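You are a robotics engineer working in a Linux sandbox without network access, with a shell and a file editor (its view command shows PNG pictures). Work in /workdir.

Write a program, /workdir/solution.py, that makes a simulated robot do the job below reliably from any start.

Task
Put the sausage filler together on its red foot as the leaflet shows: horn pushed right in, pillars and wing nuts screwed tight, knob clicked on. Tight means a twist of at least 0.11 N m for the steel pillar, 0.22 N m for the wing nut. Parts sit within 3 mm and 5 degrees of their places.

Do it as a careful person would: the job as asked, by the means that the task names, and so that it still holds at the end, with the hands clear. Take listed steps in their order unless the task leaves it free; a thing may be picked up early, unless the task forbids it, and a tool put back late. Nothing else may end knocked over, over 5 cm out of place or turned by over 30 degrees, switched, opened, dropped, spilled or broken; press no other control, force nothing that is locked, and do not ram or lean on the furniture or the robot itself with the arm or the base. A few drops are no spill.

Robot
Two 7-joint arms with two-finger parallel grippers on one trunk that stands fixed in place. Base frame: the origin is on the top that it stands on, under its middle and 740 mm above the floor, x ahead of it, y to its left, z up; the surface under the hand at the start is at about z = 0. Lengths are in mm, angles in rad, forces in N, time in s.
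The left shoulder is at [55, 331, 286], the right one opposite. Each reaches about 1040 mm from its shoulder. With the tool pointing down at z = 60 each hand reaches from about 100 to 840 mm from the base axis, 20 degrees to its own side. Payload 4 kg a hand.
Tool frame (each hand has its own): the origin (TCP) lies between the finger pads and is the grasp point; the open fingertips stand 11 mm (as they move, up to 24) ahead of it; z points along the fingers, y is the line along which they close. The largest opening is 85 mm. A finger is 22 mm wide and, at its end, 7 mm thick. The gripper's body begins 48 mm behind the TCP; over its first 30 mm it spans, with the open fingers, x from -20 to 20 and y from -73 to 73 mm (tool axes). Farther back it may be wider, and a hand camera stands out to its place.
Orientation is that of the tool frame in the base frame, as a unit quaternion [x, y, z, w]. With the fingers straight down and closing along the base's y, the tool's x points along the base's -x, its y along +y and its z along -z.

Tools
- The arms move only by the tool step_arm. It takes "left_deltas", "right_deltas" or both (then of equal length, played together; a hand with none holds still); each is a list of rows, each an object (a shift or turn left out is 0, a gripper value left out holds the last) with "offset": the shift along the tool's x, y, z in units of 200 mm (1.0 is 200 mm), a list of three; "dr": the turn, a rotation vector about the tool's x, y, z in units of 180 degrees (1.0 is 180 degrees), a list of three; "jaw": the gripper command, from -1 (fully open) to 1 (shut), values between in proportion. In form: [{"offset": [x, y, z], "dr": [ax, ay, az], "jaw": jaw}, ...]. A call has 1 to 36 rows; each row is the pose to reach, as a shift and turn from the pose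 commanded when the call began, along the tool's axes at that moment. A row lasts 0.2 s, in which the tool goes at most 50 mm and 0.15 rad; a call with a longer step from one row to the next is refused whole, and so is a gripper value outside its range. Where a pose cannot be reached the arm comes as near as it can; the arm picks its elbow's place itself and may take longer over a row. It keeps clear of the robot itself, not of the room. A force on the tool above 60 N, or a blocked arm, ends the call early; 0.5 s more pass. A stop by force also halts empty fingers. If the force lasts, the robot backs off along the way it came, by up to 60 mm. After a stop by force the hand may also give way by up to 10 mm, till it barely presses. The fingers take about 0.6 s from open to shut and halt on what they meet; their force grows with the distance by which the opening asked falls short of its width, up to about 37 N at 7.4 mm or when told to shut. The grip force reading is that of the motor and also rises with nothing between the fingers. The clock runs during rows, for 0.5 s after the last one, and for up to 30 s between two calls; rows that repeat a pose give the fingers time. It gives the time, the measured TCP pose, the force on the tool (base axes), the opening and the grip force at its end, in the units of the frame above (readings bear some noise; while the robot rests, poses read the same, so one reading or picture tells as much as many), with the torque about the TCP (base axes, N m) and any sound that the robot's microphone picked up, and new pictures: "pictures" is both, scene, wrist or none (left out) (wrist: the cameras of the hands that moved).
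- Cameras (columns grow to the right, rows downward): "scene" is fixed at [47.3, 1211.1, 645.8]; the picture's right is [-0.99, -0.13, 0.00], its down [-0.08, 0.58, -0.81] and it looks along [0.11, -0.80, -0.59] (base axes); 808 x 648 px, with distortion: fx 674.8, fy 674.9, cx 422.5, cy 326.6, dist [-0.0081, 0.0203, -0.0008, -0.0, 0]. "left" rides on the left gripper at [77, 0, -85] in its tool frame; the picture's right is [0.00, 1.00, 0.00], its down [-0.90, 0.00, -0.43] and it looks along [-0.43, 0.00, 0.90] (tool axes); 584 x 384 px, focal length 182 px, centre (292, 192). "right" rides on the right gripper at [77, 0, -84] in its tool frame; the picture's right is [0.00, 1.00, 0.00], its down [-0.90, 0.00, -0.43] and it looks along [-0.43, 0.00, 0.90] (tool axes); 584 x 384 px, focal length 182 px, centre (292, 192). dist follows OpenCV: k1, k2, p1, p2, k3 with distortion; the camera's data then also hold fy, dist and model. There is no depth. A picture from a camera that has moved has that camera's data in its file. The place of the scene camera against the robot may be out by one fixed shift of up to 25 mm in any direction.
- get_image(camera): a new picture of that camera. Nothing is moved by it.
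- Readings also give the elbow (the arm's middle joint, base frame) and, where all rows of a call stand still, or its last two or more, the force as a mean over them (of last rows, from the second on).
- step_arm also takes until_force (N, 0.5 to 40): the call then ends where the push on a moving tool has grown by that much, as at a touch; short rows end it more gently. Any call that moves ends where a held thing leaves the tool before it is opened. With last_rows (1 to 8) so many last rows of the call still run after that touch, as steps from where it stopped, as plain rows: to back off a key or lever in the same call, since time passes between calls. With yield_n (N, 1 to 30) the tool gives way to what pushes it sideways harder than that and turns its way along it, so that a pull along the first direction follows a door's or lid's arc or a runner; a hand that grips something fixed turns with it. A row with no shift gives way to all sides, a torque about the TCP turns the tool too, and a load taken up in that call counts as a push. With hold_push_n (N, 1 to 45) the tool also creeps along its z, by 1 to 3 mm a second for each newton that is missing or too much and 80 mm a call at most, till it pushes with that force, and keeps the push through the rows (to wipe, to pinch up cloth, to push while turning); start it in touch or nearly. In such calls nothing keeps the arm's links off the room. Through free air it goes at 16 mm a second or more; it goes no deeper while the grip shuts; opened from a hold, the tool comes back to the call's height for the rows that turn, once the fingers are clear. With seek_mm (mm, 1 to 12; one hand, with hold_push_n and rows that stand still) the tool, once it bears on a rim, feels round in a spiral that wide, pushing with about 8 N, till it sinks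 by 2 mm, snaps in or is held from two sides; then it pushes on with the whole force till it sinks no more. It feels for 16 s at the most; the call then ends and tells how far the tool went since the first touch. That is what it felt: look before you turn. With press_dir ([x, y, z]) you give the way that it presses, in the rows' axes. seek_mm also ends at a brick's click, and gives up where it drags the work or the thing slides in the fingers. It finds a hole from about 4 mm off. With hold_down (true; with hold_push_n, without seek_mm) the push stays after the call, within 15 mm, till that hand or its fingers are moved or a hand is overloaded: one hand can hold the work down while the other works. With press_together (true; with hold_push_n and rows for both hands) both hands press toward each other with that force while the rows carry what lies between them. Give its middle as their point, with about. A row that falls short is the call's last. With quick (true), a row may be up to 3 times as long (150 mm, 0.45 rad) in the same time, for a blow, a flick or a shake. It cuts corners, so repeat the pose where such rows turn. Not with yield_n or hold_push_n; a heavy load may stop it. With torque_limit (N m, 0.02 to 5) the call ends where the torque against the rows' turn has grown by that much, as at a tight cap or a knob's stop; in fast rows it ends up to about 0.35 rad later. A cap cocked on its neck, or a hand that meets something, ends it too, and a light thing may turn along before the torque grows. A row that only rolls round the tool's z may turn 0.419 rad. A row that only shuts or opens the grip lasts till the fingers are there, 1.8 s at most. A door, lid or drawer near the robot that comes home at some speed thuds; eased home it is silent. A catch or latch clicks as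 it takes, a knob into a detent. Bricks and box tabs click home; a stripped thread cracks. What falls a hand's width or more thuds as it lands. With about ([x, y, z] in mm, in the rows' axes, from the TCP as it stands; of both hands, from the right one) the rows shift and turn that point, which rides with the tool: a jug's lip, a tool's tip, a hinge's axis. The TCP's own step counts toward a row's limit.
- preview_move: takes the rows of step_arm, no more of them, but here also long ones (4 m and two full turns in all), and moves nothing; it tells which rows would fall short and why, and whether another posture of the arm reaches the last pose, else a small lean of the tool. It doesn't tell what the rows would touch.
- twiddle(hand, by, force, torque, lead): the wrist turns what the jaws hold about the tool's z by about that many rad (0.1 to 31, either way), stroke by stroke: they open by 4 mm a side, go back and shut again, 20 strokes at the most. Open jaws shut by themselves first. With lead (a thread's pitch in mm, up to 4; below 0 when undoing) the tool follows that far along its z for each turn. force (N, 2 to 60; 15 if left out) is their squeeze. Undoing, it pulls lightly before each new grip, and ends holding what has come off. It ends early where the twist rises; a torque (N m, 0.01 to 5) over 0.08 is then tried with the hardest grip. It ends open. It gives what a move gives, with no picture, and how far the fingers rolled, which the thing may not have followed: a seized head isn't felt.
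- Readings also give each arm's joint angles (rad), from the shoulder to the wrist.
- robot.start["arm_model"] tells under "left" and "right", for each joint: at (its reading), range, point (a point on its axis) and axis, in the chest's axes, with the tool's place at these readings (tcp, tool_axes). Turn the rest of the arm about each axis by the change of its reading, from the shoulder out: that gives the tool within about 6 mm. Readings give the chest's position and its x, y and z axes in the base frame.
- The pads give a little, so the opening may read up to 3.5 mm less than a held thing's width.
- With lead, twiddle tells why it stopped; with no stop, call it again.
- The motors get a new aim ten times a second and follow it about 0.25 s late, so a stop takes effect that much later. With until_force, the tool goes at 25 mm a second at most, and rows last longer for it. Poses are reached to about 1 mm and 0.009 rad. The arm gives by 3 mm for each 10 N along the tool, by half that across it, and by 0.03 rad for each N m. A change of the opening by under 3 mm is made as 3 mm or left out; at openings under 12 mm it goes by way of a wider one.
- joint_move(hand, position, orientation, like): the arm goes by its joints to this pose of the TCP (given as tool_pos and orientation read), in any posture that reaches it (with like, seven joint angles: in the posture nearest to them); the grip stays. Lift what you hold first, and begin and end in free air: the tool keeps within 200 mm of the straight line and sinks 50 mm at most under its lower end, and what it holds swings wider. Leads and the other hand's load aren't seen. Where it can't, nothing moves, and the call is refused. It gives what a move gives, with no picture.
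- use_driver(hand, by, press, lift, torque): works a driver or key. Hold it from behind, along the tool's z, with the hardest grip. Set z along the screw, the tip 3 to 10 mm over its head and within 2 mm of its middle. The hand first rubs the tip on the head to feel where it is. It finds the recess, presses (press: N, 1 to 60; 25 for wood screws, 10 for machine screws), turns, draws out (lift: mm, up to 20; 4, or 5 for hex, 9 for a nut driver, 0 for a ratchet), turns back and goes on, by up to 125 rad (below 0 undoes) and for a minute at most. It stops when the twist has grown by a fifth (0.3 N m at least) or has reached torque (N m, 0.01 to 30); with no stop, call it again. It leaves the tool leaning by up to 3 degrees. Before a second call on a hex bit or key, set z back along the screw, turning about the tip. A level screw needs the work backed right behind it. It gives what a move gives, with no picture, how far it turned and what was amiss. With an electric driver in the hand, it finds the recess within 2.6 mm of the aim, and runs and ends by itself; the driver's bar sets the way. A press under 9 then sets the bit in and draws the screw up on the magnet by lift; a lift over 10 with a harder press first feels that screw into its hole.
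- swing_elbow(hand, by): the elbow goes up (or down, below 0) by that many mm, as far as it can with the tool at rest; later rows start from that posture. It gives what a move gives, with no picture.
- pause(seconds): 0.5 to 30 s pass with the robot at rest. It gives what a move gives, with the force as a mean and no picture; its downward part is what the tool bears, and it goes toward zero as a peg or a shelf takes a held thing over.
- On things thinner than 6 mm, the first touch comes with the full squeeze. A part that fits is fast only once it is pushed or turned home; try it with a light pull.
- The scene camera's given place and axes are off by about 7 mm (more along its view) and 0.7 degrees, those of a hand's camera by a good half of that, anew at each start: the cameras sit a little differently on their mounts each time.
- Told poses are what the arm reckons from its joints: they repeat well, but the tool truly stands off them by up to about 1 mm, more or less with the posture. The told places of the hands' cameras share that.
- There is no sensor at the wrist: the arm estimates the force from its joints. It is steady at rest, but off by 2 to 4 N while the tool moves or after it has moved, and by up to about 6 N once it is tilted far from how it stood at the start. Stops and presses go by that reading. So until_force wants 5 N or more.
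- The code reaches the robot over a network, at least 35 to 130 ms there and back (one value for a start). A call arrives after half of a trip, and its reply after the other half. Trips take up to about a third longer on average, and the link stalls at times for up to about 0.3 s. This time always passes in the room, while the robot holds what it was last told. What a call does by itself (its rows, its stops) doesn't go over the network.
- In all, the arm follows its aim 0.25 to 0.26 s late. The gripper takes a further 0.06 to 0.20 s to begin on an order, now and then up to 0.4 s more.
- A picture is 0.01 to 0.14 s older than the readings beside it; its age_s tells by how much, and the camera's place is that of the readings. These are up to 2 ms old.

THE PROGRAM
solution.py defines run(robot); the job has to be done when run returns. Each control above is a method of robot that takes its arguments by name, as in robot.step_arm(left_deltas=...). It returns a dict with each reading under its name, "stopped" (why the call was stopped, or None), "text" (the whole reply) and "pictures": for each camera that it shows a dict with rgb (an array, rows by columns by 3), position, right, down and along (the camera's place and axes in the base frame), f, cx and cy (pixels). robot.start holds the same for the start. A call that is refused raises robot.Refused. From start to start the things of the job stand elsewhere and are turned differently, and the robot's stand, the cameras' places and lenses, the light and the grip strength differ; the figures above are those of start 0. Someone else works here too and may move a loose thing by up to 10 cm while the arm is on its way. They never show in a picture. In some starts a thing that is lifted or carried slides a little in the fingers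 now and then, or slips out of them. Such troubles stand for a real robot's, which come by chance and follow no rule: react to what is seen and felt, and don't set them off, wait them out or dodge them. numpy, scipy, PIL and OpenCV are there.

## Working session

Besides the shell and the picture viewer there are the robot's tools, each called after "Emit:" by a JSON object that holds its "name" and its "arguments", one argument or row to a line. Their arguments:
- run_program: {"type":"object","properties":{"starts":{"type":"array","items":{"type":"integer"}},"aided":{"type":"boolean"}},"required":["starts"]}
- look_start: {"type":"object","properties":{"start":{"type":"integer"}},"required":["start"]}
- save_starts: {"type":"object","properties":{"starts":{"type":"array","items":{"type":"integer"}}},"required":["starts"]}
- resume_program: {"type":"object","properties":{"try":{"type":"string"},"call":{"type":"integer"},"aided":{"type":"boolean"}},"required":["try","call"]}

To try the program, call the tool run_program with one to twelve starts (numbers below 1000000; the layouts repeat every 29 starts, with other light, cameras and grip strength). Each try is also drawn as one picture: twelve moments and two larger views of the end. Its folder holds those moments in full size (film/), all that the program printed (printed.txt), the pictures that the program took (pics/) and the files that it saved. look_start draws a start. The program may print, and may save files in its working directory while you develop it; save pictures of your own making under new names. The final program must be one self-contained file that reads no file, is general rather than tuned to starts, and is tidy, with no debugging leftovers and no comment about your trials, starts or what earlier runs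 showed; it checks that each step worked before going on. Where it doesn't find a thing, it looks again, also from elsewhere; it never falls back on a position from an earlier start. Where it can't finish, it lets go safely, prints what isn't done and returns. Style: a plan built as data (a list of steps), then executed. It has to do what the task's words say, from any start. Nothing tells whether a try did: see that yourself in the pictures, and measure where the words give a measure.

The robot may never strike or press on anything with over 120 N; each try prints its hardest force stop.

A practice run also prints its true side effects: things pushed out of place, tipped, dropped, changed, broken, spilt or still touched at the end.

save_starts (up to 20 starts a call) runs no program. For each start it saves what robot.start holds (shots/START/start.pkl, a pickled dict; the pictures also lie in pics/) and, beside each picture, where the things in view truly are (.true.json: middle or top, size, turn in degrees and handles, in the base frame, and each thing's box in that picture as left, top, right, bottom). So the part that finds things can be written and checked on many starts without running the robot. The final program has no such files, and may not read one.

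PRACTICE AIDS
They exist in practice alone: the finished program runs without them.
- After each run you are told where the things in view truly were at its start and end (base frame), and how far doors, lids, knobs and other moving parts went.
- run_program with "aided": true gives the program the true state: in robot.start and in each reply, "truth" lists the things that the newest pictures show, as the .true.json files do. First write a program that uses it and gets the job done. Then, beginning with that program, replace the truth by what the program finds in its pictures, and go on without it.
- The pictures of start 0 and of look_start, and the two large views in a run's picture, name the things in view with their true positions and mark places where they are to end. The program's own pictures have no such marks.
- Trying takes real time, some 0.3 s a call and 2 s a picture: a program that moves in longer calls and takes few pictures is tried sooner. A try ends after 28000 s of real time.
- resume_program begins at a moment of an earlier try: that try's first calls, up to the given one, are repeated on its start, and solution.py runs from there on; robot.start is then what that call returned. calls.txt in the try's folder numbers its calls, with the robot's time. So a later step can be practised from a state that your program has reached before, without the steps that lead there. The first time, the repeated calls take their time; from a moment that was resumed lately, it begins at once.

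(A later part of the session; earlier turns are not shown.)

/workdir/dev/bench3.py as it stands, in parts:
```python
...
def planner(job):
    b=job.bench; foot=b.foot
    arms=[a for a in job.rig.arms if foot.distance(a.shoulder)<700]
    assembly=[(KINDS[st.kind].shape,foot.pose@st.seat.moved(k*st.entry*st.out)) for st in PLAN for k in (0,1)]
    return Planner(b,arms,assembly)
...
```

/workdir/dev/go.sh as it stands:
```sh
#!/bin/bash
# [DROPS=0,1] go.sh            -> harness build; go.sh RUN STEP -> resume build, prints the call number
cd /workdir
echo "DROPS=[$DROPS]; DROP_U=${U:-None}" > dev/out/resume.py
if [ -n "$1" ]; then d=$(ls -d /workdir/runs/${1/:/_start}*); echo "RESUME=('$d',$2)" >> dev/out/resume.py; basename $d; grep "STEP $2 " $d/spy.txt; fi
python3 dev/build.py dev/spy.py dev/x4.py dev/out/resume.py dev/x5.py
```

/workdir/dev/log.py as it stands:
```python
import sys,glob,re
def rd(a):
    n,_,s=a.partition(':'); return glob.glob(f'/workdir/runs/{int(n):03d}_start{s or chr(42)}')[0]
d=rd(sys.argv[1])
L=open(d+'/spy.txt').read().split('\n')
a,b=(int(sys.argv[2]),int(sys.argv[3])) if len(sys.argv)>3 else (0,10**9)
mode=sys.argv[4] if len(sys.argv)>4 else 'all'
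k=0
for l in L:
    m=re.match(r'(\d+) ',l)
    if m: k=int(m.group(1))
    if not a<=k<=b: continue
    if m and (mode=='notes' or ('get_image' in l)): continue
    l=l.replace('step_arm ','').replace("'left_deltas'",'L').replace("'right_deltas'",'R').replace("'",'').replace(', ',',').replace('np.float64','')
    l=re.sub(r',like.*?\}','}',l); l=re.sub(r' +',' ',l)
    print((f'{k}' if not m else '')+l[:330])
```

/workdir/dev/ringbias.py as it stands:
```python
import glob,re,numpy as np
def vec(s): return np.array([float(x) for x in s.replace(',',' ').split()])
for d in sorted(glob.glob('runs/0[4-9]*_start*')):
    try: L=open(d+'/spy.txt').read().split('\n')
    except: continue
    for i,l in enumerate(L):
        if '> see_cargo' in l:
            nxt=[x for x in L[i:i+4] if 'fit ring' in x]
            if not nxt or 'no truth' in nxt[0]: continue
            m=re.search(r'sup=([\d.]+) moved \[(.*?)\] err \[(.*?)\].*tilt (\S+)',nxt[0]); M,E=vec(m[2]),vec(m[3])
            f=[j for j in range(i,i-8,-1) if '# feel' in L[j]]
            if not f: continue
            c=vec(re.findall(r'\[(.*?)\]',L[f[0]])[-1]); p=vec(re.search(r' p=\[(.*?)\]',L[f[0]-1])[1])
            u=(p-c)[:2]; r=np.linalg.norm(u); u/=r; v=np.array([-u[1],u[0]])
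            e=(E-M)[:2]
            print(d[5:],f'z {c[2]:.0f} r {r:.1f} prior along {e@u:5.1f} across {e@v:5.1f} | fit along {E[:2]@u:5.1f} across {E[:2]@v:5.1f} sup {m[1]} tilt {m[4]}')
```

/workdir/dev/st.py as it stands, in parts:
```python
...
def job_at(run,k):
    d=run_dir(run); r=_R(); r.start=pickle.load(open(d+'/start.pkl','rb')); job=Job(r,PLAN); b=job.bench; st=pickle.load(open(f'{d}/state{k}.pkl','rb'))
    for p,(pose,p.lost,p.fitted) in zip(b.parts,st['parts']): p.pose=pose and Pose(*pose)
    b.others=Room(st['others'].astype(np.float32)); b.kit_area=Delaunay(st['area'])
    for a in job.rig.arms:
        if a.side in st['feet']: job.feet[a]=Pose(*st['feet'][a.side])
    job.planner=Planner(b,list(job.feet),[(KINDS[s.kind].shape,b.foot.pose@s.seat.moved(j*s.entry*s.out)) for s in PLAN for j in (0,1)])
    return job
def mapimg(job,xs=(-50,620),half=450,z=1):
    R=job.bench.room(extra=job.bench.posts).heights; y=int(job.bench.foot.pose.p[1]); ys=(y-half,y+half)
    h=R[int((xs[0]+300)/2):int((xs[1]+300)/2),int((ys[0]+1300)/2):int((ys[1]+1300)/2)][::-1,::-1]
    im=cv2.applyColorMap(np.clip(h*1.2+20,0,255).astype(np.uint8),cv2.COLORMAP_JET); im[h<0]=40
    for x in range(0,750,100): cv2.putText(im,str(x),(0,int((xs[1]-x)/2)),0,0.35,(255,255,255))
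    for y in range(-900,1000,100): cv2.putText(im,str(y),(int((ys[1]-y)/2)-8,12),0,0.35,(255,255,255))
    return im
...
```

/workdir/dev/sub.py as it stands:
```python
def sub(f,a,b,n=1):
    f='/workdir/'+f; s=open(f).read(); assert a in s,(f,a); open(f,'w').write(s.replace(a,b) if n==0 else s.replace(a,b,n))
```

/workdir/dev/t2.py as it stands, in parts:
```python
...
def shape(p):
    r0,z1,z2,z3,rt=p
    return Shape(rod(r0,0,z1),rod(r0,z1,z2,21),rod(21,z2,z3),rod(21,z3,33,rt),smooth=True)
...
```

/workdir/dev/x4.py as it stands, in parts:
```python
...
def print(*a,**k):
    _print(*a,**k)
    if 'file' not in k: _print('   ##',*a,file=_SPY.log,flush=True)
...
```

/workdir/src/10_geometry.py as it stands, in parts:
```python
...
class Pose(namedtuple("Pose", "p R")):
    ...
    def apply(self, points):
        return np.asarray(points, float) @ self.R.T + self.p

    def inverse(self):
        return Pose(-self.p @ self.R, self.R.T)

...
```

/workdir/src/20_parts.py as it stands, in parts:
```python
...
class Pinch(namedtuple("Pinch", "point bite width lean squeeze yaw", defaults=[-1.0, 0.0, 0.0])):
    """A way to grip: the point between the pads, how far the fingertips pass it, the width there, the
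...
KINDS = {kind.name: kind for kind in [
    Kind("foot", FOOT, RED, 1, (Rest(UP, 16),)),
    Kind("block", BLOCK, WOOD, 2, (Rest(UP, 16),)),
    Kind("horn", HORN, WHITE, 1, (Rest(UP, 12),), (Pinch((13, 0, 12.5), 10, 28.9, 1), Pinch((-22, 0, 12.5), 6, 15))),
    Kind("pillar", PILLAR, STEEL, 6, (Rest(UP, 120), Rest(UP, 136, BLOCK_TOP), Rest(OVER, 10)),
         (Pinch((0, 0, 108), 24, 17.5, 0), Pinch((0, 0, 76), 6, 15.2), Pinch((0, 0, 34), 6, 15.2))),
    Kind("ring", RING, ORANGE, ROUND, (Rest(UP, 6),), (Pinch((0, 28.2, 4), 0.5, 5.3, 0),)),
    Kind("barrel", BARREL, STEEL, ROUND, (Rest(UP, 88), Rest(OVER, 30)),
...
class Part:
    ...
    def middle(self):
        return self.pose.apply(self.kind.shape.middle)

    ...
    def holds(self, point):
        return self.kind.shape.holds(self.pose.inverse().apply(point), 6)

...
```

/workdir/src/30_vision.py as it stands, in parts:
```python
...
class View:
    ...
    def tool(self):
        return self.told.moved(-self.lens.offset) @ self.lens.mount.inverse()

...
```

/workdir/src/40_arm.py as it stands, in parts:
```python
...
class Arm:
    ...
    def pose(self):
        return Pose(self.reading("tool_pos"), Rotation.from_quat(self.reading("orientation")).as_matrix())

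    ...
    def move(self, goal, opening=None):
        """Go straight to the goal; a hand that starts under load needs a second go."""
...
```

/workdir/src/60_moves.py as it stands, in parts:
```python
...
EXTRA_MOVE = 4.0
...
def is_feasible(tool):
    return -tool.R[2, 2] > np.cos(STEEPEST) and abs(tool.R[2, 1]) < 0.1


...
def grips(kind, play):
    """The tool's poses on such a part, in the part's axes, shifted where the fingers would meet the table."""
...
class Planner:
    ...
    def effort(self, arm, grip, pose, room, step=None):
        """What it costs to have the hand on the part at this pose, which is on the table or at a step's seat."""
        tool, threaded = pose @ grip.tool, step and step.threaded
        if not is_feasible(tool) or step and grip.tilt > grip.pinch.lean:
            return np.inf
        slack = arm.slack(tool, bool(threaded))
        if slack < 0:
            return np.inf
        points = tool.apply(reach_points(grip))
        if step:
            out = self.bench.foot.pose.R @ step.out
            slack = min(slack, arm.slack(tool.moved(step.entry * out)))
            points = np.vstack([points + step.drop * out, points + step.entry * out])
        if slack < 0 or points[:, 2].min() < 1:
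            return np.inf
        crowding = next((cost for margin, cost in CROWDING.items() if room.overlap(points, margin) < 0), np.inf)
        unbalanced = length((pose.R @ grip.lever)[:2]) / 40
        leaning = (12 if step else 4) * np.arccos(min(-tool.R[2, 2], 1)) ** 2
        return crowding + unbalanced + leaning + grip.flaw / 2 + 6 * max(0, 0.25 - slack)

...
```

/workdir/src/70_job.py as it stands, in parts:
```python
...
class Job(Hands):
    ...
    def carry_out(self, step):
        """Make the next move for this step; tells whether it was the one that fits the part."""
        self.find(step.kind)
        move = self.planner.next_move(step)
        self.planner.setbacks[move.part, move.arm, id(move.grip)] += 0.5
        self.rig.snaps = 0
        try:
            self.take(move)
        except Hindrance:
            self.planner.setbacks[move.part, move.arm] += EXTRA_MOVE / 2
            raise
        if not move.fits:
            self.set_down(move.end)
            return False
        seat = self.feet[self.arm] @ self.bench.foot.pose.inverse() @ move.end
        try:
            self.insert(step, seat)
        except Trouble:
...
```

```bash
cd /workdir && cat > dev/p.py <<'EOF'
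from sub import sub
sub('src/20_parts.py','Pinch((0, 28.2, 4), 0.5, 5.3, 0)','Pinch((0, 27.1, 4), 0.5, 5.3, 0)')
EOF
cat dev/sub.py; PYTHONPATH=dev python3 dev/p.py; cat dev/lib.py
cat > dev/t9.py <<'EOF'
from st import *
job=job_at('061:97',3) if 0 else None
EOF
cat src/50_room.py src/35_search.py
```

```text
def sub(f,a,b,n=1):
    f='/workdir/'+f; s=open(f).read(); assert a in s,(f,a); open(f,'w').write(s.replace(a,b) if n==0 else s.replace(a,b,n))
import sys,os,glob,pickle,json
exec(''.join(open(f).read()+'\n' for f in sorted(glob.glob('/workdir/src/*.py'))))
from sheet import sheet
np.set_printoptions(precision=2,suppress=True,linewidth=200)
def draw(v,sh,pose,size=60,zoom=5,centre=None,gamma=0.7,screens=(),extra=()):
    uv=v.outline(sh,pose,screens)[1]
    c=np.round(((uv.min(0)+uv.max(0))/2 if len(uv) else v.project(pose.p)) if centre is None else centre).astype(int); c=np.clip(c,0,[584,384])
    im=cv2.copyMakeBorder(np.clip(v.image[...,::-1],0,255).astype(np.uint8),300,300,300,300,0)[c[1]+300-size:c[1]+300+size,c[0]+300-size:c[0]+300+size]
    im=cv2.resize((255*(im/255.)**gamma).astype(np.uint8),None,fx=zoom,fy=zoom,interpolation=cv2.INTER_CUBIC)
    for pts,col in [(uv,(0,255,0))]+[(v.outline(s,p)[1],(255,0,255)) for s,p in extra]:
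        for u in (pts-c+size+0.5)*zoom-0.5: cv2.circle(im,tuple(int(x) for x in np.round(u*16)),12,col,-1,cv2.LINE_AA,4)
    return im
def run_dir(a):
    n,_,s=str(a).partition(':'); return glob.glob(f'/workdir/runs/{int(n):03d}_start{s or chr(42)}')[0]
def reply(n,k): return pickle.load(open(f'{run_dir(n)}/r{k:04d}.pkl','rb'))
def crop(n,k,box=(192,100,392,280),zoom=3,gamma=0.7):
    p=list(reply(n,k)['pictures'].values())[0]; im=p['rgb'][box[1]:box[3],box[0]:box[2],::-1]
    im=cv2.resize((255*(im/255.)**gamma).astype(np.uint8),None,fx=zoom,fy=zoom,interpolation=cv2.INTER_CUBIC)
    cv2.putText(im,str(k),(5,20),0,0.6,(0,255,0),2); return im
# ------------------------------------------------------------------ the room

CELL = 2.0
MAP_CORNER, MAP_SIZE = np.array([-300.0, -1300.0]), (650, 1300)
BARE = -100.0


class Room:
    """How high things stand over the table, cell by cell."""

    def __init__(self, heights=None):
        self.heights = heights = np.full(MAP_SIZE, BARE, np.float32) if heights is None else heights
        self.grown = cache(lambda margin: grow(heights, margin / CELL))

    @staticmethod
    def cells(points):
        return tuple(np.clip(((points[..., :2] - MAP_CORNER) / CELL + 0.5).astype(int), 0, np.subtract(MAP_SIZE, 1)).T)

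    def with_points(self, clouds):
        """With those points that stand clearly above the table and that another cloud bears out."""
        clouds, heights = [cloud[cloud[:, 2] > 14] for cloud in clouds], self.heights.copy()
        everything = KDTree(np.vstack(clouds))
        for cloud in clouds:
            near_all, near_own = [tree.query_ball_point(cloud, 8, return_length=True) for tree in (everything, KDTree(cloud))]
            sure = cloud[(near_all >= 8) & (near_all - near_own >= 3)]
            np.maximum.at(heights, self.cells(sure), sure[:, 2])
        return Room(grow(heights, 1))

    def with_things(self, things):
        pieces = [pose.apply(solid.corners) for shape, pose in things for solid in shape.solids]
        layer = Room().heights
        for corners in sorted(pieces, key=lambda corners: corners[:, 2].max()):
            paint(layer, (corners[:, 1::-1] - MAP_CORNER[::-1]) / CELL, corners[:, 2].max())
        return Room(np.maximum(self.heights, layer))

    def without(self, things, margin):
        """Without what was seen of these things."""
        theirs = Room().with_things(things).grown(margin)
        return Room(np.where(self.heights < theirs + 40, np.float32(BARE), self.heights))

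    def overlap(self, points, margin):
        """How far the points would have to rise to pass over all that stands within the margin."""
        return (self.grown(margin)[self.cells(points)] - points[:, 2]).max()
# ------------------------------------------------------------------ finding things

PIXEL, RIM = 2.0, 80.0
TALLEST = 290.0
SHADE = np.array([-0.75, 0.3, 0.1])

Sighting = namedtuple("Sighting", "rating part")


def locate(kind, pose, views, reaches, screens=(), spread=ON_TABLE):
    """Fit a thing that is at rest, in the pictures that were taken nearest to it."""
    nearest = sorted(views, key=lambda view: length(view.camera().apply(100 * Z) - pose.p))[:5]
    spread = spread * (1, 1, 1, 1, 1, not kind.is_round(pose))
    return fit(kind.shape, pose, nearest, spread, reaches, about=kind.shape.middle, screens=screens)


def sketch(kind, pose):
    """The thing's tints as seen from straight above, with shade round it and in its deep holes."""
    half = int(length(pose.apply(kind.shape.corners)[:, :2]).max() / PIXEL) + 11
    image = np.zeros((4 * (2 * half + 1), 4 * (2 * half + 1), 3), np.float32)
    pieces = [(solid, 4 * (pose.apply(solid.corners)[:, :2] / PIXEL + half) + 1.5) for solid in kind.shape.solids]
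    for _, pixels in pieces:
        paint(image, pixels, 0.7 * SHADE)
    image = cv2.GaussianBlur(image, (0, 0), 12)
    for solid, pixels in pieces:
        deep = np.ptp(solid.corners[:, 0]) < 3 * solid.corners[:, 2].max()
        paint(image, pixels, kind.tint if solid.opaque else deep * np.maximum(kind.tint + SHADE, -0.6))
    image = cv2.resize(image, None, fx=0.25, fy=0.25, interpolation=cv2.INTER_AREA)
    return np.dstack([cv2.GaussianBlur(image[..., 0], (0, 0), 0.7), cv2.GaussianBlur(image[..., 1:], (0, 0), 1.5)])


class Overview:
    """The table within a reach (along x and y) of a point as seen from above, merged from several pictures."""

    def __init__(self, views, centre, reach, screens=()):
        self.views = views
        self.pieces = [pose.apply(solid.corners) for shape, pose in screens for solid in shape.solids]
        self.xs, self.ys = np.meshgrid(*[c + np.arange(-r - RIM, r + RIM, PIXEL) for c, r in zip(centre, reach)])

    def picture(self, level):
        """The tints, sharp at this height; where the screens hide that from all sides, the table's tint."""
        xs, ys = self.xs, self.ys
        to_table = np.c_[PIXEL * X, PIXEL * Y, [xs[0, 0], ys[0, 0], 1]]
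        table = np.median([view.tints[20:200:9, 200:380:9] for view in self.views], axis=(0, 1, 2))
        total, weights = 1e-6 * table, 1e-6
        for view in self.views:
            (x, y, z), clear = view.camera().p, view.clear.copy()
            for corners in self.pieces:
                if corners[:, 2].max() > level + 10 and view.camera().inverse().apply(corners)[:, 2].min() > 10:
                    paint(clear, view.project(corners), 0)
            tints, clear = [warp(image, view.from_level(level) @ to_table, xs.shape[::-1]) for image in (view.tints, clear)]
            steepness = 1 / (1 + np.float32(((xs - x) ** 2 + (ys - y) ** 2) / (z - level) ** 2))
            weight = (clear * steepness ** 6)[..., None]
            total, weights = total + weight * tints, weights + weight
        return total / weights

    @staticmethod
    def likeness(picture, stencil):
        """For each pixel, how well the tints round it agree with the stencil."""
        window = grow(np.float32(length(stencil) > 0.3 * length(stencil).max()), 7)
        window /= window.sum()
        stencil = stencil - np.tensordot(window, stencil)
        strength = np.sqrt((window * length(stencil) ** 2).sum())
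        variance = cv2.filter2D((picture ** 2).sum(2), -1, window) - (cv2.filter2D(picture, -1, window) ** 2).sum(2)
        agreement = sum(cv2.filter2D(picture[..., k], -1, window * stencil[..., k] / strength) for k in range(3))
        return agreement / np.sqrt(np.maximum(variance, 0) + (0.4 * strength) ** 2)

    def sightings(self, kind, rests, count=10):
        """The places where the colours speak most for such a thing."""
        rim = round(RIM / PIXEL)
        within = np.pad(np.ones(np.subtract(self.xs.shape, 2 * rim), bool), rim)
        for rest in rests:
            lying = kind.resting(rest)
            period = 2 * PI / len(kind.alike(lying))
            step = period if kind.is_round(lying) else min(0.3, 9 / length(lying.apply(kind.shape.corners)[:, :2]).max())
            poses = [upright(0, 0, 0, yaw) @ lying for yaw in np.arange(0, period, step)]
            picture = self.picture(rest.level)
            scores = np.array([self.likeness(picture, sketch(kind, pose)) for pose in poses], np.float32)
            best = scores.max(0)
            peaks = zip(*np.nonzero((best == grow(best, 3)) & (best > 0.1) & within))
            for peak in sorted(peaks, key=lambda peak: -best[peak])[:count]:
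                pose = poses[scores[:, *peak].argmax()].moved([self.xs[peak], self.ys[peak], 0])
                yield Sighting(best[peak], Part(kind, pose))


def relief(view, neighbours):
    """Points of the room that this picture and its neighbours agree on."""
    def detail(of):
        fine = (of.tints - cv2.GaussianBlur(of.tints, (0, 0), 2.5)) * np.float32([2, 0.7, 0.7])
        return fine * (1 - grow(1 - of.clear, 4))[..., None]

    def mean(image):
        return cv2.blur(cv2.transform(image, np.ones((1, 3), np.float32)), (7, 7))[::2, ::2]

    left, width, height = 60, 464, 288
    from_crop = np.c_[X, Y, [left, 0, 1]]
    own, others = detail(view)[:height, left:left + width], [detail(other) for other in neighbours]
    eye, energy = view.camera().p, mean(own ** 2) + 0.002
    parallax = view.focal * max(length(other.camera().p - eye) for other in neighbours)
    levels = eye[2] - parallax / np.arange(parallax / (eye[2] + 25), parallax / max(eye[2] - TALLEST, 110))
    scores = []
    for z in levels:
        to_level = np.linalg.inv(view.from_level(z)) @ from_crop
        warped = [warp(image, other.from_level(z) @ to_level, (width, height)) for image, other in zip(others, neighbours)]
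        scores.append(np.min([2 * mean(own * image) / (energy + mean(image ** 2)) for image in warped], axis=0))
    scores, numbers = np.array(scores), np.arange(len(levels))
    best, level = scores.max(0), scores.argmax(0)
    rival = np.where(np.abs(numbers[:, None, None] - level) > 3, scores, 0).max(0)
    rows, columns = np.nonzero((best > 0.7) & (rival < best - 0.2) & (level > 0) & (level < numbers[-1]))
    below, at, above = [scores[level[rows, columns] + k, rows, columns] for k in (-1, 0, 1)]
    z = np.interp(level[rows, columns] + 0.5 * (below - above) / (below - 2 * at + above - 1e-9), numbers, levels)
    rays = np.c_[(2 * np.c_[columns + left / 2, rows] - view.centre) / view.focal, np.ones(len(z))] @ view.camera().R.T
    return eye + rays * ((z - eye[2]) / rays[:, 2])[:, None]
```

```bash
cd /workdir && python3 dev/log.py 61:97 200 330 notes | grep -v "fit \|feel" | cut -c1-220 | head -50; cat > dev/t9.py <<'EOF'
from st import *
job=job_at('061:97',3)
im=mapimg(job)
cv2.imwrite('/workdir/dev/out/m.png',cv2.resize(im,None,fx=2,fy=2))
for p in job.bench.parts: print(p.kind.name,p.middle.round(),p.fitted)
print(job.bench.kit_area.points[job.bench.kit_area.convex_hull.ravel()].round())
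EOF
cd dev && python3 t9.py | head -16
```

```text
202 ## pillar: done
202 # =========== STEP 3 ring at spy call 202
202 # > take ring left tilt 22 fits False [114.38 178.25 0. ]->[230. 659.21 0. ]
206 # confirm ring n=1 sup=0.77 moved [-0.31 -0.09 0. ] err [0.07 0.16 0. ] yaw 120.0/49.0 tilt 0.0/0 z0 [0.0,8.0]
210 # confirm ring n=1 sup=0.59 moved [-0.01 -0.13 0. ] err [0.06 0.03 0. ] yaw 120.0/49.0 tilt 0.0/0 z0 [0.0,8.0]
213 # > set_down 
213 # > carry_over 
219 # > see_cargo 
221 # > let_go 
222 # > take ring left tilt 0 fits True [230. 659.21 0. ]->[310.31 369.21 55. ]
226 # confirm ring n=1 sup=0.77 moved [0.86 0.85 0. ] err [ 0.86 -0.95 0. ] yaw -60.0/-148.0 tilt 0.0/0 z0 [0.0,8.0]
230 # confirm ring n=1 sup=0.68 moved [-0.46 0.72 0. ] err [ 0.4 -0.22 0. ] yaw -60.0/-148.0 tilt 0.0/0 z0 [0.0,8.0]
233 # > insert 
233 # > carry_over 
236 ## ring: the part slipped out of the fingers
236 # > recover 
236 # > let_go 
237 # > look_round 
237 # > circle 
246 # confirm block n=4 sup=0.69 moved [-0.15 -0.87 0. ] err [ 1.87 -1.13 -5. ] yaw 19.0/19.0 tilt 0.0/0 z0 [0.0,25.0]
246 # confirm piston n=4 sup=0.55 moved [ 0.83 -0.15 0. ] err [ 0.79 -0.51 0. ] yaw -75.0/27.0 tilt 0.0/0 z0 [0.0,132.0]
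246 # sightings ring [(0.13,0.25,298,508,4),(0.04,0.16,294,428,4),(0.04,0.14,327,427,4),(0.0,0.2,509,483,4)]
246 # search ring LOST
246 # truth {name: orange seal ring,centre: [298.0,509.0,13.0],size: [60.0,60.0,8.0],yaw: 55.0,tilt: 162,foot_top_z: [-2.0,29.0]}
279 # sightings ring [(0.16,0.27,298,508,13),(0.01,0.23,656,304,4),(-0.0,0.22,652,-21,4),(0.0,0.22,476,497,4)]
279 # search ring LOST
312 # sightings ring [(0.15,0.25,298,508,4),(0.0,0.22,-19,903,4),(0.0,0.22,-21,972,4),(-0.0,0.21,590,304,4)]
312 # search ring LOST
312 ## ring: no loose ring is to be seen
312 # > recover 
313 # > look_round 
313 # > circle 
321 # sightings ring [(-0.0,0.2,214,798,4),(-0.0,0.17,294,760,4),(-0.0,0.17,214,671,4),(0.0,0.16,381,746,4)]
321 # search ring LOST
321 # truth {name: orange seal ring,centre: [298.0,509.0,13.0],size: [60.0,60.0,8.0],yaw: 55.0,tilt: 162,foot_top_z: [-2.0,29.0]}
foot [302. 369.  37.] False
block [228. 516.   8.] False
horn [221. 369.  34.] True
pillar [310. 431. 102.] True
pillar [310. 307. 102.] True
ring [114. 178.   4.] False
barrel [332.  91.  45.] False
piston [350. 529.  66.] False
crossbar [ 88. 702.   7.] False
nut [129. 580.  10.] False
nut [354. 673.  10.] False
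buffer [220. 194.   7.] False
knob [299. 164.  16.] False
[[143. 759.]
 [ 17. 667.]
 [360. 681.]
```

View /workdir/dev/out/m.png

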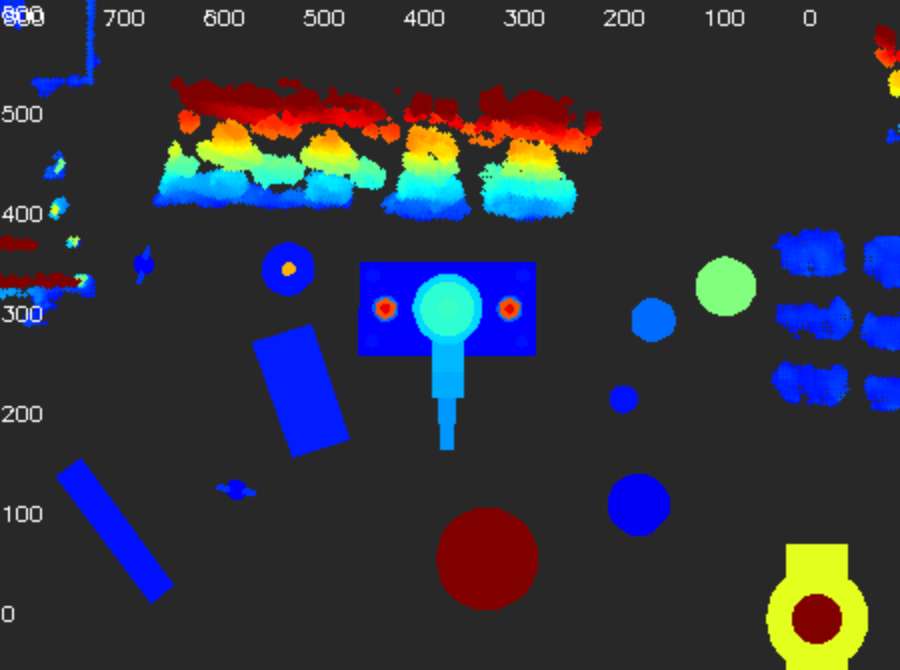

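```bash
cd /workdir && python3 dev/log.py 61:99 290 312 | grep -v "# fit\|# feel" | cut -c1-330 | head -40; python3 dev/log.py 61:99 290 420 notes | grep "> take"
```

```text
290 769.3 {L: 1} p=[310.5,70.4,226.1] F=[0.7,0.7,-1.5] T=[0.07,-0.02,-0.16] w=23.9 g=0.1 q=0.95,0.21,0.18,1.90,-0.05,1.03,-2.58 
291 770.7 {L: 1} p=[310.5,70.3,225.6] F=[0.6,0.8,-1.6] T=[0.07,-0.01,-0.11] w=85.1 g=0.0 q=0.95,0.21,0.18,1.90,-0.05,1.03,-2.58 
292 ## piston: done
292 # =========== STEP 6 crossbar at spy call 292
292 # > take crossbar right tilt 22 fits True [166.87 294.57 0. ]->[310.47 70.25 154. ]
293 774.4 {L: 1} p=[310.6,70.1,260.4] F=[0.2,0.7,-0.3] T=[-0.12,-0.03,0.03] w=85.1 g=0.0 q=0.95,0.17,0.18,1.83,-0.04,1.14,-2.59 
294 779.0 joint_move {hand: left} p=[535.3,425.1,319.0] F=[0.1,-1.1,-0.4] T=[0.21,-0.39,0.12] w=85.1 g=0.0 q=-0.18,0.42,0.04,1.28,-0.02,1.45,-1.27 
295 783.5 joint_move {hand: left} p=[266.4,860.7,360.1] F=[0.9,1.6,-0.8] T=[0.02,-0.18,-0.13] w=85.1 g=0.1 q=-1.19,0.67,0.05,0.74,-0.03,1.74,0.02 
296 786.4 joint_move {hand: right} p=[629.8,-523.5,316.3] F=[0.0,-0.7,0.9] T=[0.15,0.04,-0.07] w=85.1 g=0.1 q=-0.36,0.63,-0.02,0.95,-0.03,1.44,0.10 
297 789.3 joint_move {hand: right} p=[593.8,-9.5,278.0] F=[0.0,0.2,0.2] T=[0.12,-0.02,-0.08] w=85.1 g=0.0 q=0.49,0.59,-0.03,1.16,-0.06,1.13,0.19 
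298 joint_move REFUSED it found no way there; nothing moved {like: [1.36,0.56,-0.0,1.38,-0.11,0.83,0.28],position: [166.88,293.49,245.26]}
299 795.8 {R: 29} p=[186.6,289.8,245.6] F=[-0.3,-0.4,0.1] T=[0.2,0.04,-0.05] w=85.1 g=0.0 q=1.18,0.58,-0.25,1.36,0.09,0.84,0.13 right hand out of reach,approached as far as the arm can: row 29 (row 29: the arm would meet the other arm; short by 20.0 mm and 0.035 rad)
299 ## crossbar: the right arm does not reach [167. 293. 245.]
299 # > recover 
300 796.6 {R: 1} p=[186.7,289.6,245.5] F=[-0.3,-0.5,0.1] T=[0.19,0.02,-0.04] w=85.1 g=0.1 q=1.18,0.58,-0.25,1.36,0.09,0.84,0.13 
300 # > look_round 
300 # > circle 
301 798.3 {R: 1} p=[186.3,289.6,253.9] F=[-0.5,0.3,-0.2] T=[0.12,-0.05,-0.12] w=85.1 g=0.1 q=1.39,0.55,0.11,1.35,-0.19,0.87,0.34 
302 801.4 joint_move {hand: right} p=[599.7,-21.7,284.4] F=[-0.4,-0.7,-0.5] T=[0.23,0.03,-0.08] w=85.1 g=0.1 q=0.49,0.59,0.01,1.14,-0.09,1.16,0.24 
303 804.3 joint_move {hand: right} p=[626.8,-529.7,319.3] F=[-1.6,-0.7,0.4] T=[0.21,-0.18,-0.03] w=85.1 g=0.0 q=-0.34,0.63,0.04,0.94,-0.06,1.45,0.13 
304 807.3 joint_move {hand: right} p=[265.8,-861.7,359.5] F=[-0.9,-1.7,0.6] T=[0.27,-0.09,-0.1] w=85.1 g=0.0 q=-1.18,0.67,0.06,0.73,-0.04,1.74,0.02 
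305 812.3 joint_move {hand: left} p=[453.3,537.3,323.3] F=[0.9,0.7,-0.7] T=[0.03,-0.09,0.12] w=85.1 g=0.0 q=-0.49,0.33,-0.01,1.41,0.01,1.40,1.15 
306 816.4 joint_move {hand: left} p=[322.6,267.8,247.8] F=[1.0,0.9,-1.0] T=[-0.02,0.19,0.2] w=85.1 g=0.1 q=0.10,-0.01,-0.12,2.08,0.00,1.07,2.30 
308 821.6 joint_move {hand: left} p=[322.9,268.1,189.3] F=[0.4,0.0,-0.1] T=[0.11,0.11,0.14] w=85.1 g=0.1 q=0.14,0.08,-0.09,2.21,0.00,0.85,0.80 
310 827.1 joint_move {hand: left} p=[323.0,268.1,189.2] F=[0.1,0.1,-1.7] T=[0.14,0.0,0.18] w=85.1 g=0.0 q=0.24,0.08,0.02,2.21,-0.00,0.85,-0.79 
312 832.4 joint_move {hand: left} p=[323.0,268.1,189.1] F=[0.4,1.0,-0.6] T=[-0.03,-0.11,0.02] w=85.1 g=0.0 q=0.33,0.07,0.12,2.21,-0.02,0.85,-2.28 
292 # > take crossbar right tilt 22 fits True [166.87 294.57 0. ]->[310.47 70.25 154. ]
313 # > take crossbar right tilt 22 fits True [167.21 294.38 0. ]->[310.47 70.25 154. ]
334 # > take crossbar right tilt 22 fits True [167.28 294.5 0. ]->[310.47 70.25 154. ]
355 # > take crossbar right tilt 22 fits True [167.17 294.33 0. ]->[310.47 70.25 154. ]
376 # > take crossbar left tilt 45 fits False [167.27 294.33 0. ]->[430. -29.75 0. ]
395 # > take crossbar left tilt 0 fits True [430. -29.75 0. ]->[310.47 70.25 154. ]
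```

```bash
cd /workdir && cat > dev/p.py <<'EOF'
from sub import sub
sub('src/20_parts.py','return self.kind.shape.holds(self.pose.inverse().apply(point), 6)','return self.kind.shape.holds(self.pose.inverse().apply(point), 6 if self.kind.pinches else 1)')
sub('src/60_moves.py','abs(tool.R[2, 1]) < 0.1','abs(tool.R[2, 1]) < 0.35')
sub('src/60_moves.py','leaning = (12 if step else 4) * np.arccos(min(-tool.R[2, 2], 1)) ** 2','leaning = (12 if step else 4) * np.arccos(min(-tool.R[2, 2], 1)) ** 2 + 5 * abs(tool.R[2, 1])')
sub('src/70_job.py','self.planner.setbacks[move.part, move.arm] += EXTRA_MOVE / 2','self.planner.setbacks[move.part, move.arm] += EXTRA_MOVE')
EOF
cat > dev/t9.py <<'EOF'
from lib import *
print({k:len(grips(KINDS[k],12)) for k in KINDS if KINDS[k].pinches})
EOF
(cd dev; python3 t9.py); PYTHONPATH=dev python3 dev/p.py; (cd dev; python3 t9.py); dev/go.sh; cat dev/sum.py
```

```text
{'horn': 52, 'pillar': 100, 'ring': 26, 'barrel': 50, 'piston': 57, 'crossbar': 51, 'nut': 228, 'buffer': 50, 'knob': 52}
{'horn': 52, 'pillar': 100, 'ring': 26, 'barrel': 50, 'piston': 57, 'crossbar': 51, 'nut': 228, 'buffer': 50, 'knob': 52}
import sys,glob,re
# sum.py RUN : per start, troubles + hop counts + unusual replies
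for d in sorted(glob.glob(f'/workdir/runs/{int(sys.argv[1]):03d}_start*')):
    L=open(d+'/spy.txt').read(); out=[]
    for blk in L.split('=========== STEP')[1:]:
        name=blk.split()[1]; hops=0
        for ins in blk.split('# > insert')[1:]:
            ins=re.split(r'# > let_go|##',ins)[0]; hops+=len(re.findall('# feel',ins))-1
        takes=re.findall(r'# > take (\w+) (\w)\w+ tilt (\d+) fits (\w)',blk)
        out.append(name+':'+'+'.join((k+'/' if k!=name else '')+a+(t if t!='0' else '') for k,a,t,f in takes)+(f' h{hops}' if hops>1 else '')+(' circ' if '# > circle' in blk else ''))
    print(d.split('_start')[1],'; '.join(out))
    for key in ('REFUSED','thud','crack','out of reach','force'):
        n=[l.split()[0] for l in L.split('\n') if key in l and l[:1].isdigit() and (key!='force' or re.search(r'above|overload|force stop',l))]
        if n: print('   ',key,n[:12])
```

Emit:
{"name": "run_program", "arguments": {
  "starts": [101,132,104],
  "aided": true
}}

```text
start 101: the program ran to its end; ended at 1597 s after 701 calls; force stops 0; side effects: none; picture: runs/062_start101/film.png
truly, at the start (base frame, mm): orange seal ring middle [181.0, -77.0, 4.0], turned 140.0 degrees; steel barrel middle [395.0, -81.0, 45.0], turned -117.0 degrees; white piston middle [240.0, -285.0, 66.0], turned 58.0 degrees; red crossbar middle [93.0, 178.0, 7.0], turned 124.0 degrees; rubber buffer middle [414.0, -318.0, 7.0], turned 35.0 degrees; white filling horn middle [393.0, -4.0, 13.0], turned -92.0 degrees; steel pillar middle [175.0, 35.0, 88.0], turned -94.0 degrees; steel pillar middle [234.0, 30.0, 88.0], turned -94.0 degrees; wing nut middle [304.0, 193.0, 11.0], turned 146.0 degrees; wing nut middle [515.0, 129.0, 11.0], turned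 168.0 degrees; wooden push knob middle [314.0, -395.0, 17.0], turned -68.0 degrees; sausage filler leaflet middle [570.0, -143.0, 133.0], turned -92.0 degrees; green resistor block middle [364.0, -496.0, 11.0], turned -87.0 degrees; blue link middle [357.0, -580.0, 8.0], turned -94.0 degrees; circuit leaflet middle [568.0, -780.0, 133.0], turned -90.0 degrees; blue link middle [302.0, -497.0, 8.0], turned -87.0 degrees
truly, at the end (base frame, mm): orange seal ring middle [310.0, -130.0, 59.0], turned -86.0 degrees; steel barrel middle [310.0, -130.0, 108.0], turned -162.0 degrees; white piston middle [310.0, -130.0, 141.0], turned 57.0 degrees; red crossbar middle [310.0, -130.0, 161.0], turned 89.0 degrees; rubber buffer middle [310.0, -130.0, 175.0], turned -33.0 degrees; white filling horn middle [220.0, -130.0, 32.0], turned -90.0 degrees; steel pillar middle [310.0, -68.0, 102.0], turned 46.0 degrees; steel pillar middle [310.0, -192.0, 102.0], turned -15.0 degrees; wing nut middle [310.0, -68.0, 178.0], turned -106.0 degrees; wing nut middle [310.0, -192.0, 178.0], turned -60.0 degrees; wooden push knob middle [310.0, -130.0, 210.0], turned 53.0 degrees; biltong box leaflet middle [202.0, 715.0, 133.0], turned 90.0 degrees; circuit leaflet middle [568.0, -780.0, 133.0], turned -90.0 degrees
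horn: done
pillar: done
pillar: done
ring: done
barrel: done
piston: done
crossbar: done
nut: done
nut: done
buffer: the part slipped out of the fingers
buffer: done
knob: done

start 132: the program ran to its end; ended at 1619 s after 721 calls; force stops 0; side effects: none; picture: runs/062_start132/film.png
truly, at the start (base frame, mm): orange seal ring middle [164.0, -448.0, 4.0], turned -4.0 degrees; steel barrel middle [184.0, -137.0, 45.0], turned -112.0 degrees; white piston middle [196.0, -216.0, 66.0], turned 89.0 degrees; red crossbar middle [197.0, -350.0, 7.0], turned -2.0 degrees; rubber buffer middle [313.0, -386.0, 7.0], turned -137.0 degrees; white filling horn middle [202.0, -41.0, 13.0], turned -67.0 degrees; steel pillar middle [319.0, -75.0, 88.0], turned -98.0 degrees; steel pillar middle [379.0, -84.0, 88.0], turned -98.0 degrees; wing nut middle [183.0, 50.0, 11.0], turned 2.0 degrees; wing nut middle [430.0, 43.0, 11.0], turned -114.0 degrees; wooden push knob middle [459.0, -495.0, 17.0], turned 149.0 degrees; green resistor block middle [364.0, -596.0, 11.0], turned -87.0 degrees; blue link middle [302.0, -597.0, 8.0], turned -87.0 degrees; sausage filler leaflet middle [569.0, -181.0, 133.0], turned -91.0 degrees; blue link middle [240.0, -595.0, 8.0], turned -94.0 degrees; blue link middle [357.0, -680.0, 8.0], turned -94.0 degrees
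truly, at the end (base frame, mm): orange seal ring middle [309.0, -229.0, 59.0], turned -113.0 degrees; steel barrel middle [310.0, -230.0, 108.0], turned 173.0 degrees; white piston middle [310.0, -231.0, 141.0], turned 124.0 degrees; red crossbar middle [310.0, -231.0, 161.0], turned -90.0 degrees; rubber buffer middle [310.0, -231.0, 175.0], turned 11.0 degrees; white filling horn middle [220.0, -230.0, 32.0], turned -90.0 degrees; steel pillar middle [310.0, -168.0, 102.0], turned 45.0 degrees; steel pillar middle [310.0, -292.0, 102.0], turned -165.0 degrees; wing nut middle [310.0, -292.0, 178.0], turned -129.0 degrees; wing nut middle [310.0, -168.0, 178.0], turned -129.0 degrees; wooden push knob middle [310.0, -231.0, 210.0], turned 55.0 degrees; blue link middle [235.0, -680.0, 8.0], turned -87.0 degrees; blue link middle [295.0, -677.0, 8.0], turned -89.0 degrees; circuit leaflet middle [568.0, -880.0, 133.0], turned -90.0 degrees; blue link middle [357.0, -680.0, 8.0], turned -94.0 degrees; blue link middle [302.0, -597.0, 8.0], turned -87.0 degrees
horn: the part slipped out of the fingers
horn: done
pillar: done
pillar: done
ring: done
barrel: done
piston: done
crossbar: done
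nut: done
nut: done
buffer: done
knob: done

start 104: the program ran to its end; ended at 1504 s after 672 calls; force stops 0; side effects: none; picture: runs/062_start104/film.png
truly, at the start (base frame, mm): orange seal ring middle [132.0, -10.0, 4.0], turned -88.0 degrees; steel barrel middle [293.0, -15.0, 45.0], turned 151.0 degrees; white piston middle [408.0, 50.0, 66.0], turned -128.0 degrees; red crossbar middle [160.0, 155.0, 7.0], turned 56.0 degrees; white filling horn middle [336.0, 430.0, 13.0], turned -80.0 degrees; steel pillar middle [340.0, 326.0, 88.0], turned -92.0 degrees; steel pillar middle [400.0, 323.0, 88.0], turned -92.0 degrees; wing nut middle [214.0, 362.0, 11.0], turned 6.0 degrees; wing nut middle [438.0, 417.0, 11.0], turned 21.0 degrees; wooden push knob middle [374.0, -80.0, 17.0], turned -83.0 degrees; clear front panel middle [372.0, 625.0, 112.0], turned 90.0 degrees; notched end panel middle [412.0, 625.0, 112.0], turned 90.0 degrees; white back panel middle [332.0, 625.0, 112.0], turned 90.0 degrees; notched end panel middle [452.0, 625.0, 112.0], turned 90.0 degrees; pillar block middle [370.0, 324.0, 13.0], turned -2.0 degrees; sausage filler leaflet middle [582.0, 152.0, 133.0], turned -84.0 degrees
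truly, at the end (base frame, mm): orange seal ring middle [310.0, 169.0, 59.0], turned -75.0 degrees; steel barrel middle [310.0, 170.0, 108.0], turned 80.0 degrees; white piston middle [310.0, 170.0, 141.0], turned 157.0 degrees; red crossbar middle [310.0, 169.0, 161.0], turned -90.0 degrees; rubber buffer middle [310.0, 170.0, 175.0], turned -146.0 degrees; white filling horn middle [220.0, 170.0, 32.0], turned -90.0 degrees; steel pillar middle [310.0, 232.0, 102.0], turned 134.0 degrees; steel pillar middle [310.0, 108.0, 102.0], turned 14.0 degrees; wing nut middle [310.0, 232.0, 178.0], turned 49.0 degrees; wing nut middle [310.0, 108.0, 178.0], turned 48.0 degrees; wooden push knob middle [310.0, 169.0, 210.0], turned -158.0 degrees; biltong box leaflet middle [202.0, 1015.0, 133.0], turned 90.0 degrees; white back panel middle [332.0, 625.0, 112.0], turned 90.0 degrees; clear front panel middle [372.0, 625.0, 112.0], turned 90.0 degrees; notched end panel middle [412.0, 625.0, 112.0], turned 90.0 degrees; biltong box frame middle [492.0, 895.0, 112.0], turned 90.0 degrees
horn: done
pillar: done
pillar: done
ring: done
barrel: the barrel is not where it was
barrel: done
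piston: done
crossbar: done
nut: done
nut: done
buffer: done
knob: done
```

```bash
cd /workdir; python3 dev/sum.py 62; python3 dev/ringbias.py | grep 062; python3 - <<'EOF'
import re,glob
for d in sorted(glob.glob('/workdir/runs/062*')):
    L=open(d+'/spy.txt').read()
    blk=[b for b in L.split('=========== STEP')[1:] if b.split()[1]=='ring'][0]
    after=blk.split('# > insert')[-1].partition('# > let_go')[2]
    print(d[-3:],re.findall(r"hold_push_n': (\d+)\} p=\[[^,]*, [^,]*, ([\d.]+)\]",after), re.findall(r'tilt [\d.]+/(\S+) z0 (\[[^\]]*\])',after)[-1:], re.findall(r'feel True short \[([^\]]*)\]',after))
EOF
```

```text
101 horn:r7+l; pillar:l h3; pillar:l h2; ring:l; barrel:r; piston:l7; crossbar:r; nut:l7+r h2; nut:l15+l h2; buffer:r7+r7 h6 circ; knob:r7 h2
104 horn:crossbar/r7+l15; pillar:l h9; pillar:l h2; ring:l; barrel:r+r circ; piston:r; crossbar:l; nut:l h2; nut:r15+l h2; buffer:r7; knob:r
132 horn:piston/l7+piston/l7+l circ; pillar:crossbar/r30+r h2; pillar:l h4; ring:r22+l; barrel:l; piston:r; crossbar:r; nut:r h2; nut:r h2; buffer:r7 h10; knob:r h4
062_start101 z 100 r 27.1 prior along   0.1 across   1.0 | fit along  -0.1 across  -0.0 sup 0.54 tilt 0.4/0
062_start104 z 100 r 27.3 prior along   0.0 across  -0.3 | fit along   0.2 across   0.1 sup 0.44 tilt 0.4/0
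062_start132 z 16 r 27.1 prior along   0.9 across   0.3 | fit along   0.6 across  -0.2 sup 0.47 tilt 1.2/2
062_start132 z 100 r 27.2 prior along  -0.2 across   1.7 | fit along  -0.3 across   0.6 sup 0.24 tilt 1.1/6
101 [('9', '95.1'), ('9', '88.6'), ('9', '82.0')] [('0', '[55.0, 63.0]')] [' 0.19 -0.13 12.79']
104 [('9', '95.7'), ('9', '86.0'), ('9', '79.6')] [('0', '[55.0, 63.0]')] ['-0.15 -0.26 13.29']
132 [('9', '95.8'), ('9', '83.4'), ('9', '82.7')] [('0', '[55.0, 63.0]')] ['-0.21 -0.55 13.09']
```

Emit:
{"name": "run_program", "arguments": {
  "starts": [106,107,109],
  "aided": true
}}

```text
start 106: the program ran to its end; ended at 1576 s after 671 calls; force stops 0; side effects: none; picture: runs/063_start106/film.png
truly, at the start (base frame, mm): orange seal ring middle [197.0, -174.0, 4.0], turned -84.0 degrees; steel barrel middle [237.0, -374.0, 45.0], turned -106.0 degrees; white piston middle [177.0, -553.0, 66.0], turned -80.0 degrees; red crossbar middle [91.0, -191.0, 7.0], turned 74.0 degrees; rubber buffer middle [334.0, -337.0, 7.0], turned -27.0 degrees; white filling horn middle [192.0, -46.0, 13.0], turned -64.0 degrees; steel pillar middle [314.0, -90.0, 88.0], turned -83.0 degrees; steel pillar middle [374.0, -83.0, 88.0], turned -83.0 degrees; wing nut middle [228.0, 67.0, 11.0], turned -99.0 degrees; wing nut middle [416.0, 56.0, 11.0], turned 35.0 degrees; wooden push knob middle [353.0, -459.0, 17.0], turned -62.0 degrees; sausage filler leaflet middle [597.0, -155.0, 133.0], turned -84.0 degrees; green resistor block middle [364.0, -596.0, 11.0], turned -87.0 degrees; blue link middle [302.0, -597.0, 8.0], turned -87.0 degrees; pillar block middle [344.0, -86.0, 13.0], turned 7.0 degrees; notched end panel middle [452.0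, 225.0, 112.0], turned 90.0 degrees
truly, at the end (base frame, mm): orange seal ring middle [311.0, -230.0, 59.0], turned -72.0 degrees; steel barrel middle [310.0, -230.0, 108.0], turned -30.0 degrees; white piston middle [310.0, -230.0, 141.0], turned 85.0 degrees; red crossbar middle [309.0, -230.0, 161.0], turned -90.0 degrees; rubber buffer middle [310.0, -230.0, 175.0], turned 169.0 degrees; white filling horn middle [220.0, -230.0, 32.0], turned -90.0 degrees; steel pillar middle [310.0, -168.0, 102.0], turned 45.0 degrees; steel pillar middle [310.0, -292.0, 102.0], turned -165.0 degrees; wing nut middle [310.0, -292.0, 178.0], turned -122.0 degrees; wing nut middle [310.0, -168.0, 178.0], turned 177.0 degrees; wooden push knob middle [310.0, -230.0, 210.0], turned -63.0 degrees; biltong box leaflet middle [201.0, 615.0, 133.0], turned 90.0 degrees; blue link middle [235.0, -680.0, 8.0], turned -87.0 degrees; blue link middle [295.0, -677.0, 8.0], turned -89.0 degrees; circuit leaflet middle [569.0, -880.0, 133.0], turned -90.0 degrees; blue link middle [357.0, -680.0, 8.0], turned -94.0 degrees
horn: done
pillar: done
pillar: done
ring: done
barrel: done
piston: done
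crossbar: done
nut: done
nut: the part slipped out of the fingers
nut: the part slipped out of the fingers
nut: done
buffer: done
knob: done

start 107: the program ran to its end; ended at 1533 s after 673 calls; force stops 0; side effects: none; picture: runs/063_start107/film.png
truly, at the start (base frame, mm): orange seal ring middle [394.0, 89.0, 4.0], turned -124.0 degrees; steel barrel middle [50.0, -100.0, 45.0], turned -71.0 degrees; white piston middle [242.0, 19.0, 66.0], turned 150.0 degrees; red crossbar middle [168.0, 176.0, 7.0], turned 131.0 degrees; rubber buffer middle [164.0, -56.0, 7.0], turned 3.0 degrees; white filling horn middle [290.0, 405.0, 13.0], turned -91.0 degrees; steel pillar middle [343.0, 333.0, 88.0], turned -105.0 degrees; steel pillar middle [401.0, 317.0, 88.0], turned -105.0 degrees; wing nut middle [197.0, 404.0, 11.0], turned -124.0 degrees; wing nut middle [253.0, 333.0, 11.0], turned -84.0 degrees; wooden push knob middle [396.0, -57.0, 17.0], turned 118.0 degrees; clear front panel middle [372.0, 625.0, 112.0], turned 90.0 degrees; notched end panel middle [412.0, 625.0, 112.0], turned 90.0 degrees; notched end panel middle [452.0, 625.0, 112.0], turned 90.0 degrees; white back panel middle [332.0, 625.0, 112.0], turned 90.0 degrees; pillar block middle [372.0, 325.0, 13.0], turned -15.0 degrees
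truly, at the end (base frame, mm): orange seal ring middle [311.0, 169.0, 59.0], turned -154.0 degrees; steel barrel middle [310.0, 169.0, 108.0], turned -85.0 degrees; white piston middle [310.0, 170.0, 141.0], turned 75.0 degrees; red crossbar middle [310.0, 169.0, 161.0], turned -90.0 degrees; rubber buffer middle [310.0, 170.0, 175.0], turned 63.0 degrees; white filling horn middle [220.0, 170.0, 32.0], turned -90.0 degrees; steel pillar middle [310.0, 232.0, 102.0], turned 135.0 degrees; steel pillar middle [310.0, 108.0, 102.0], turned 14.0 degrees; wing nut middle [310.0, 232.0, 178.0], turned 52.0 degrees; wing nut middle [310.0, 108.0, 178.0], turned -128.0 degrees; wooden push knob middle [310.0, 170.0, 210.0], turned 42.0 degrees; biltong box leaflet middle [202.0, 1015.0, 133.0], turned 90.0 degrees; white back panel middle [332.0, 625.0, 112.0], turned 90.0 degrees; clear front panel middle [372.0, 625.0, 112.0], turned 90.0 degrees; notched end panel middle [412.0, 625.0, 112.0], turned 90.0 degrees; biltong box frame middle [492.0, 895.0, 112.0], turned 90.0 degrees
horn: done
pillar: done
pillar: done
ring: done
barrel: done
piston: done
crossbar: done
nut: done
nut: done
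buffer: done
knob: done

start 109: the program ran to its end; ended at 1295 s after 582 calls; force stops 0; side effects: none; picture: runs/063_start109/film.png
truly, at the start (base frame, mm): orange seal ring middle [286.0, 235.0, 4.0], turned 115.0 degrees; steel barrel middle [172.0, 346.0, 45.0], turned 12.0 degrees; white piston middle [183.0, 151.0, 66.0], turned -86.0 degrees; red crossbar middle [59.0, 669.0, 7.0], turned 30.0 degrees; rubber buffer middle [451.0, 516.0, 7.0], turned 67.0 degrees; white filling horn middle [326.0, 716.0, 13.0], turned -88.0 degrees; steel pillar middle [301.0, 638.0, 88.0], turned -107.0 degrees; steel pillar middle [358.0, 621.0, 88.0], turned -107.0 degrees; wing nut middle [151.0, 752.0, 11.0], turned 2.0 degrees; wing nut middle [429.0, 800.0, 11.0], turned -148.0 degrees; wooden push knob middle [363.0, 315.0, 17.0], turned -86.0 degrees; blue link middle [357.0, 20.0, 8.0], turned -94.0 degrees; green resistor block middle [364.0, 104.0, 11.0], turned -87.0 degrees; blue link middle [295.0, 23.0, 8.0], turned -89.0 degrees; blue link middle [302.0, 103.0, 8.0], turned -87.0 degrees; blue link middle [235.0, 20.0, 8.0], turned -87.0 degrees
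truly, at the end (base frame, mm): orange seal ring middle [311.0, 470.0, 59.0], turned 98.0 degrees; steel barrel middle [311.0, 469.0, 108.0], turned 132.0 degrees; white piston middle [310.0, 470.0, 141.0], turned 80.0 degrees; red crossbar middle [310.0, 470.0, 161.0], turned 90.0 degrees; rubber buffer middle [310.0, 470.0, 175.0], turned 8.0 degrees; white filling horn middle [221.0, 470.0, 32.0], turned -90.0 degrees; steel pillar middle [310.0, 408.0, 102.0], turned -45.0 degrees; steel pillar middle [310.0, 532.0, 102.0], turned 150.0 degrees; wing nut middle [310.0, 408.0, 178.0], turned 179.0 degrees; wing nut middle [310.0, 532.0, 178.0], turned 133.0 degrees; wooden push knob middle [310.0, 470.0, 210.0], turned 50.0 degrees; white back panel middle [332.0, 925.0, 112.0], turned 90.0 degrees; clear front panel middle [372.0, 925.0, 112.0], turned 90.0 degrees; notched end panel middle [412.0, 925.0, 112.0], turned 90.0 degrees; notched end panel middle [452.0, 925.0, 112.0], turned 90.0 degrees; panel rack middle [390.0, 925.0, 21.0], turned 90.0 degrees
horn: done
pillar: done
pillar: done
ring: done
barrel: done
piston: done
crossbar: done
nut: done
nut: done
buffer: done
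knob: done
```

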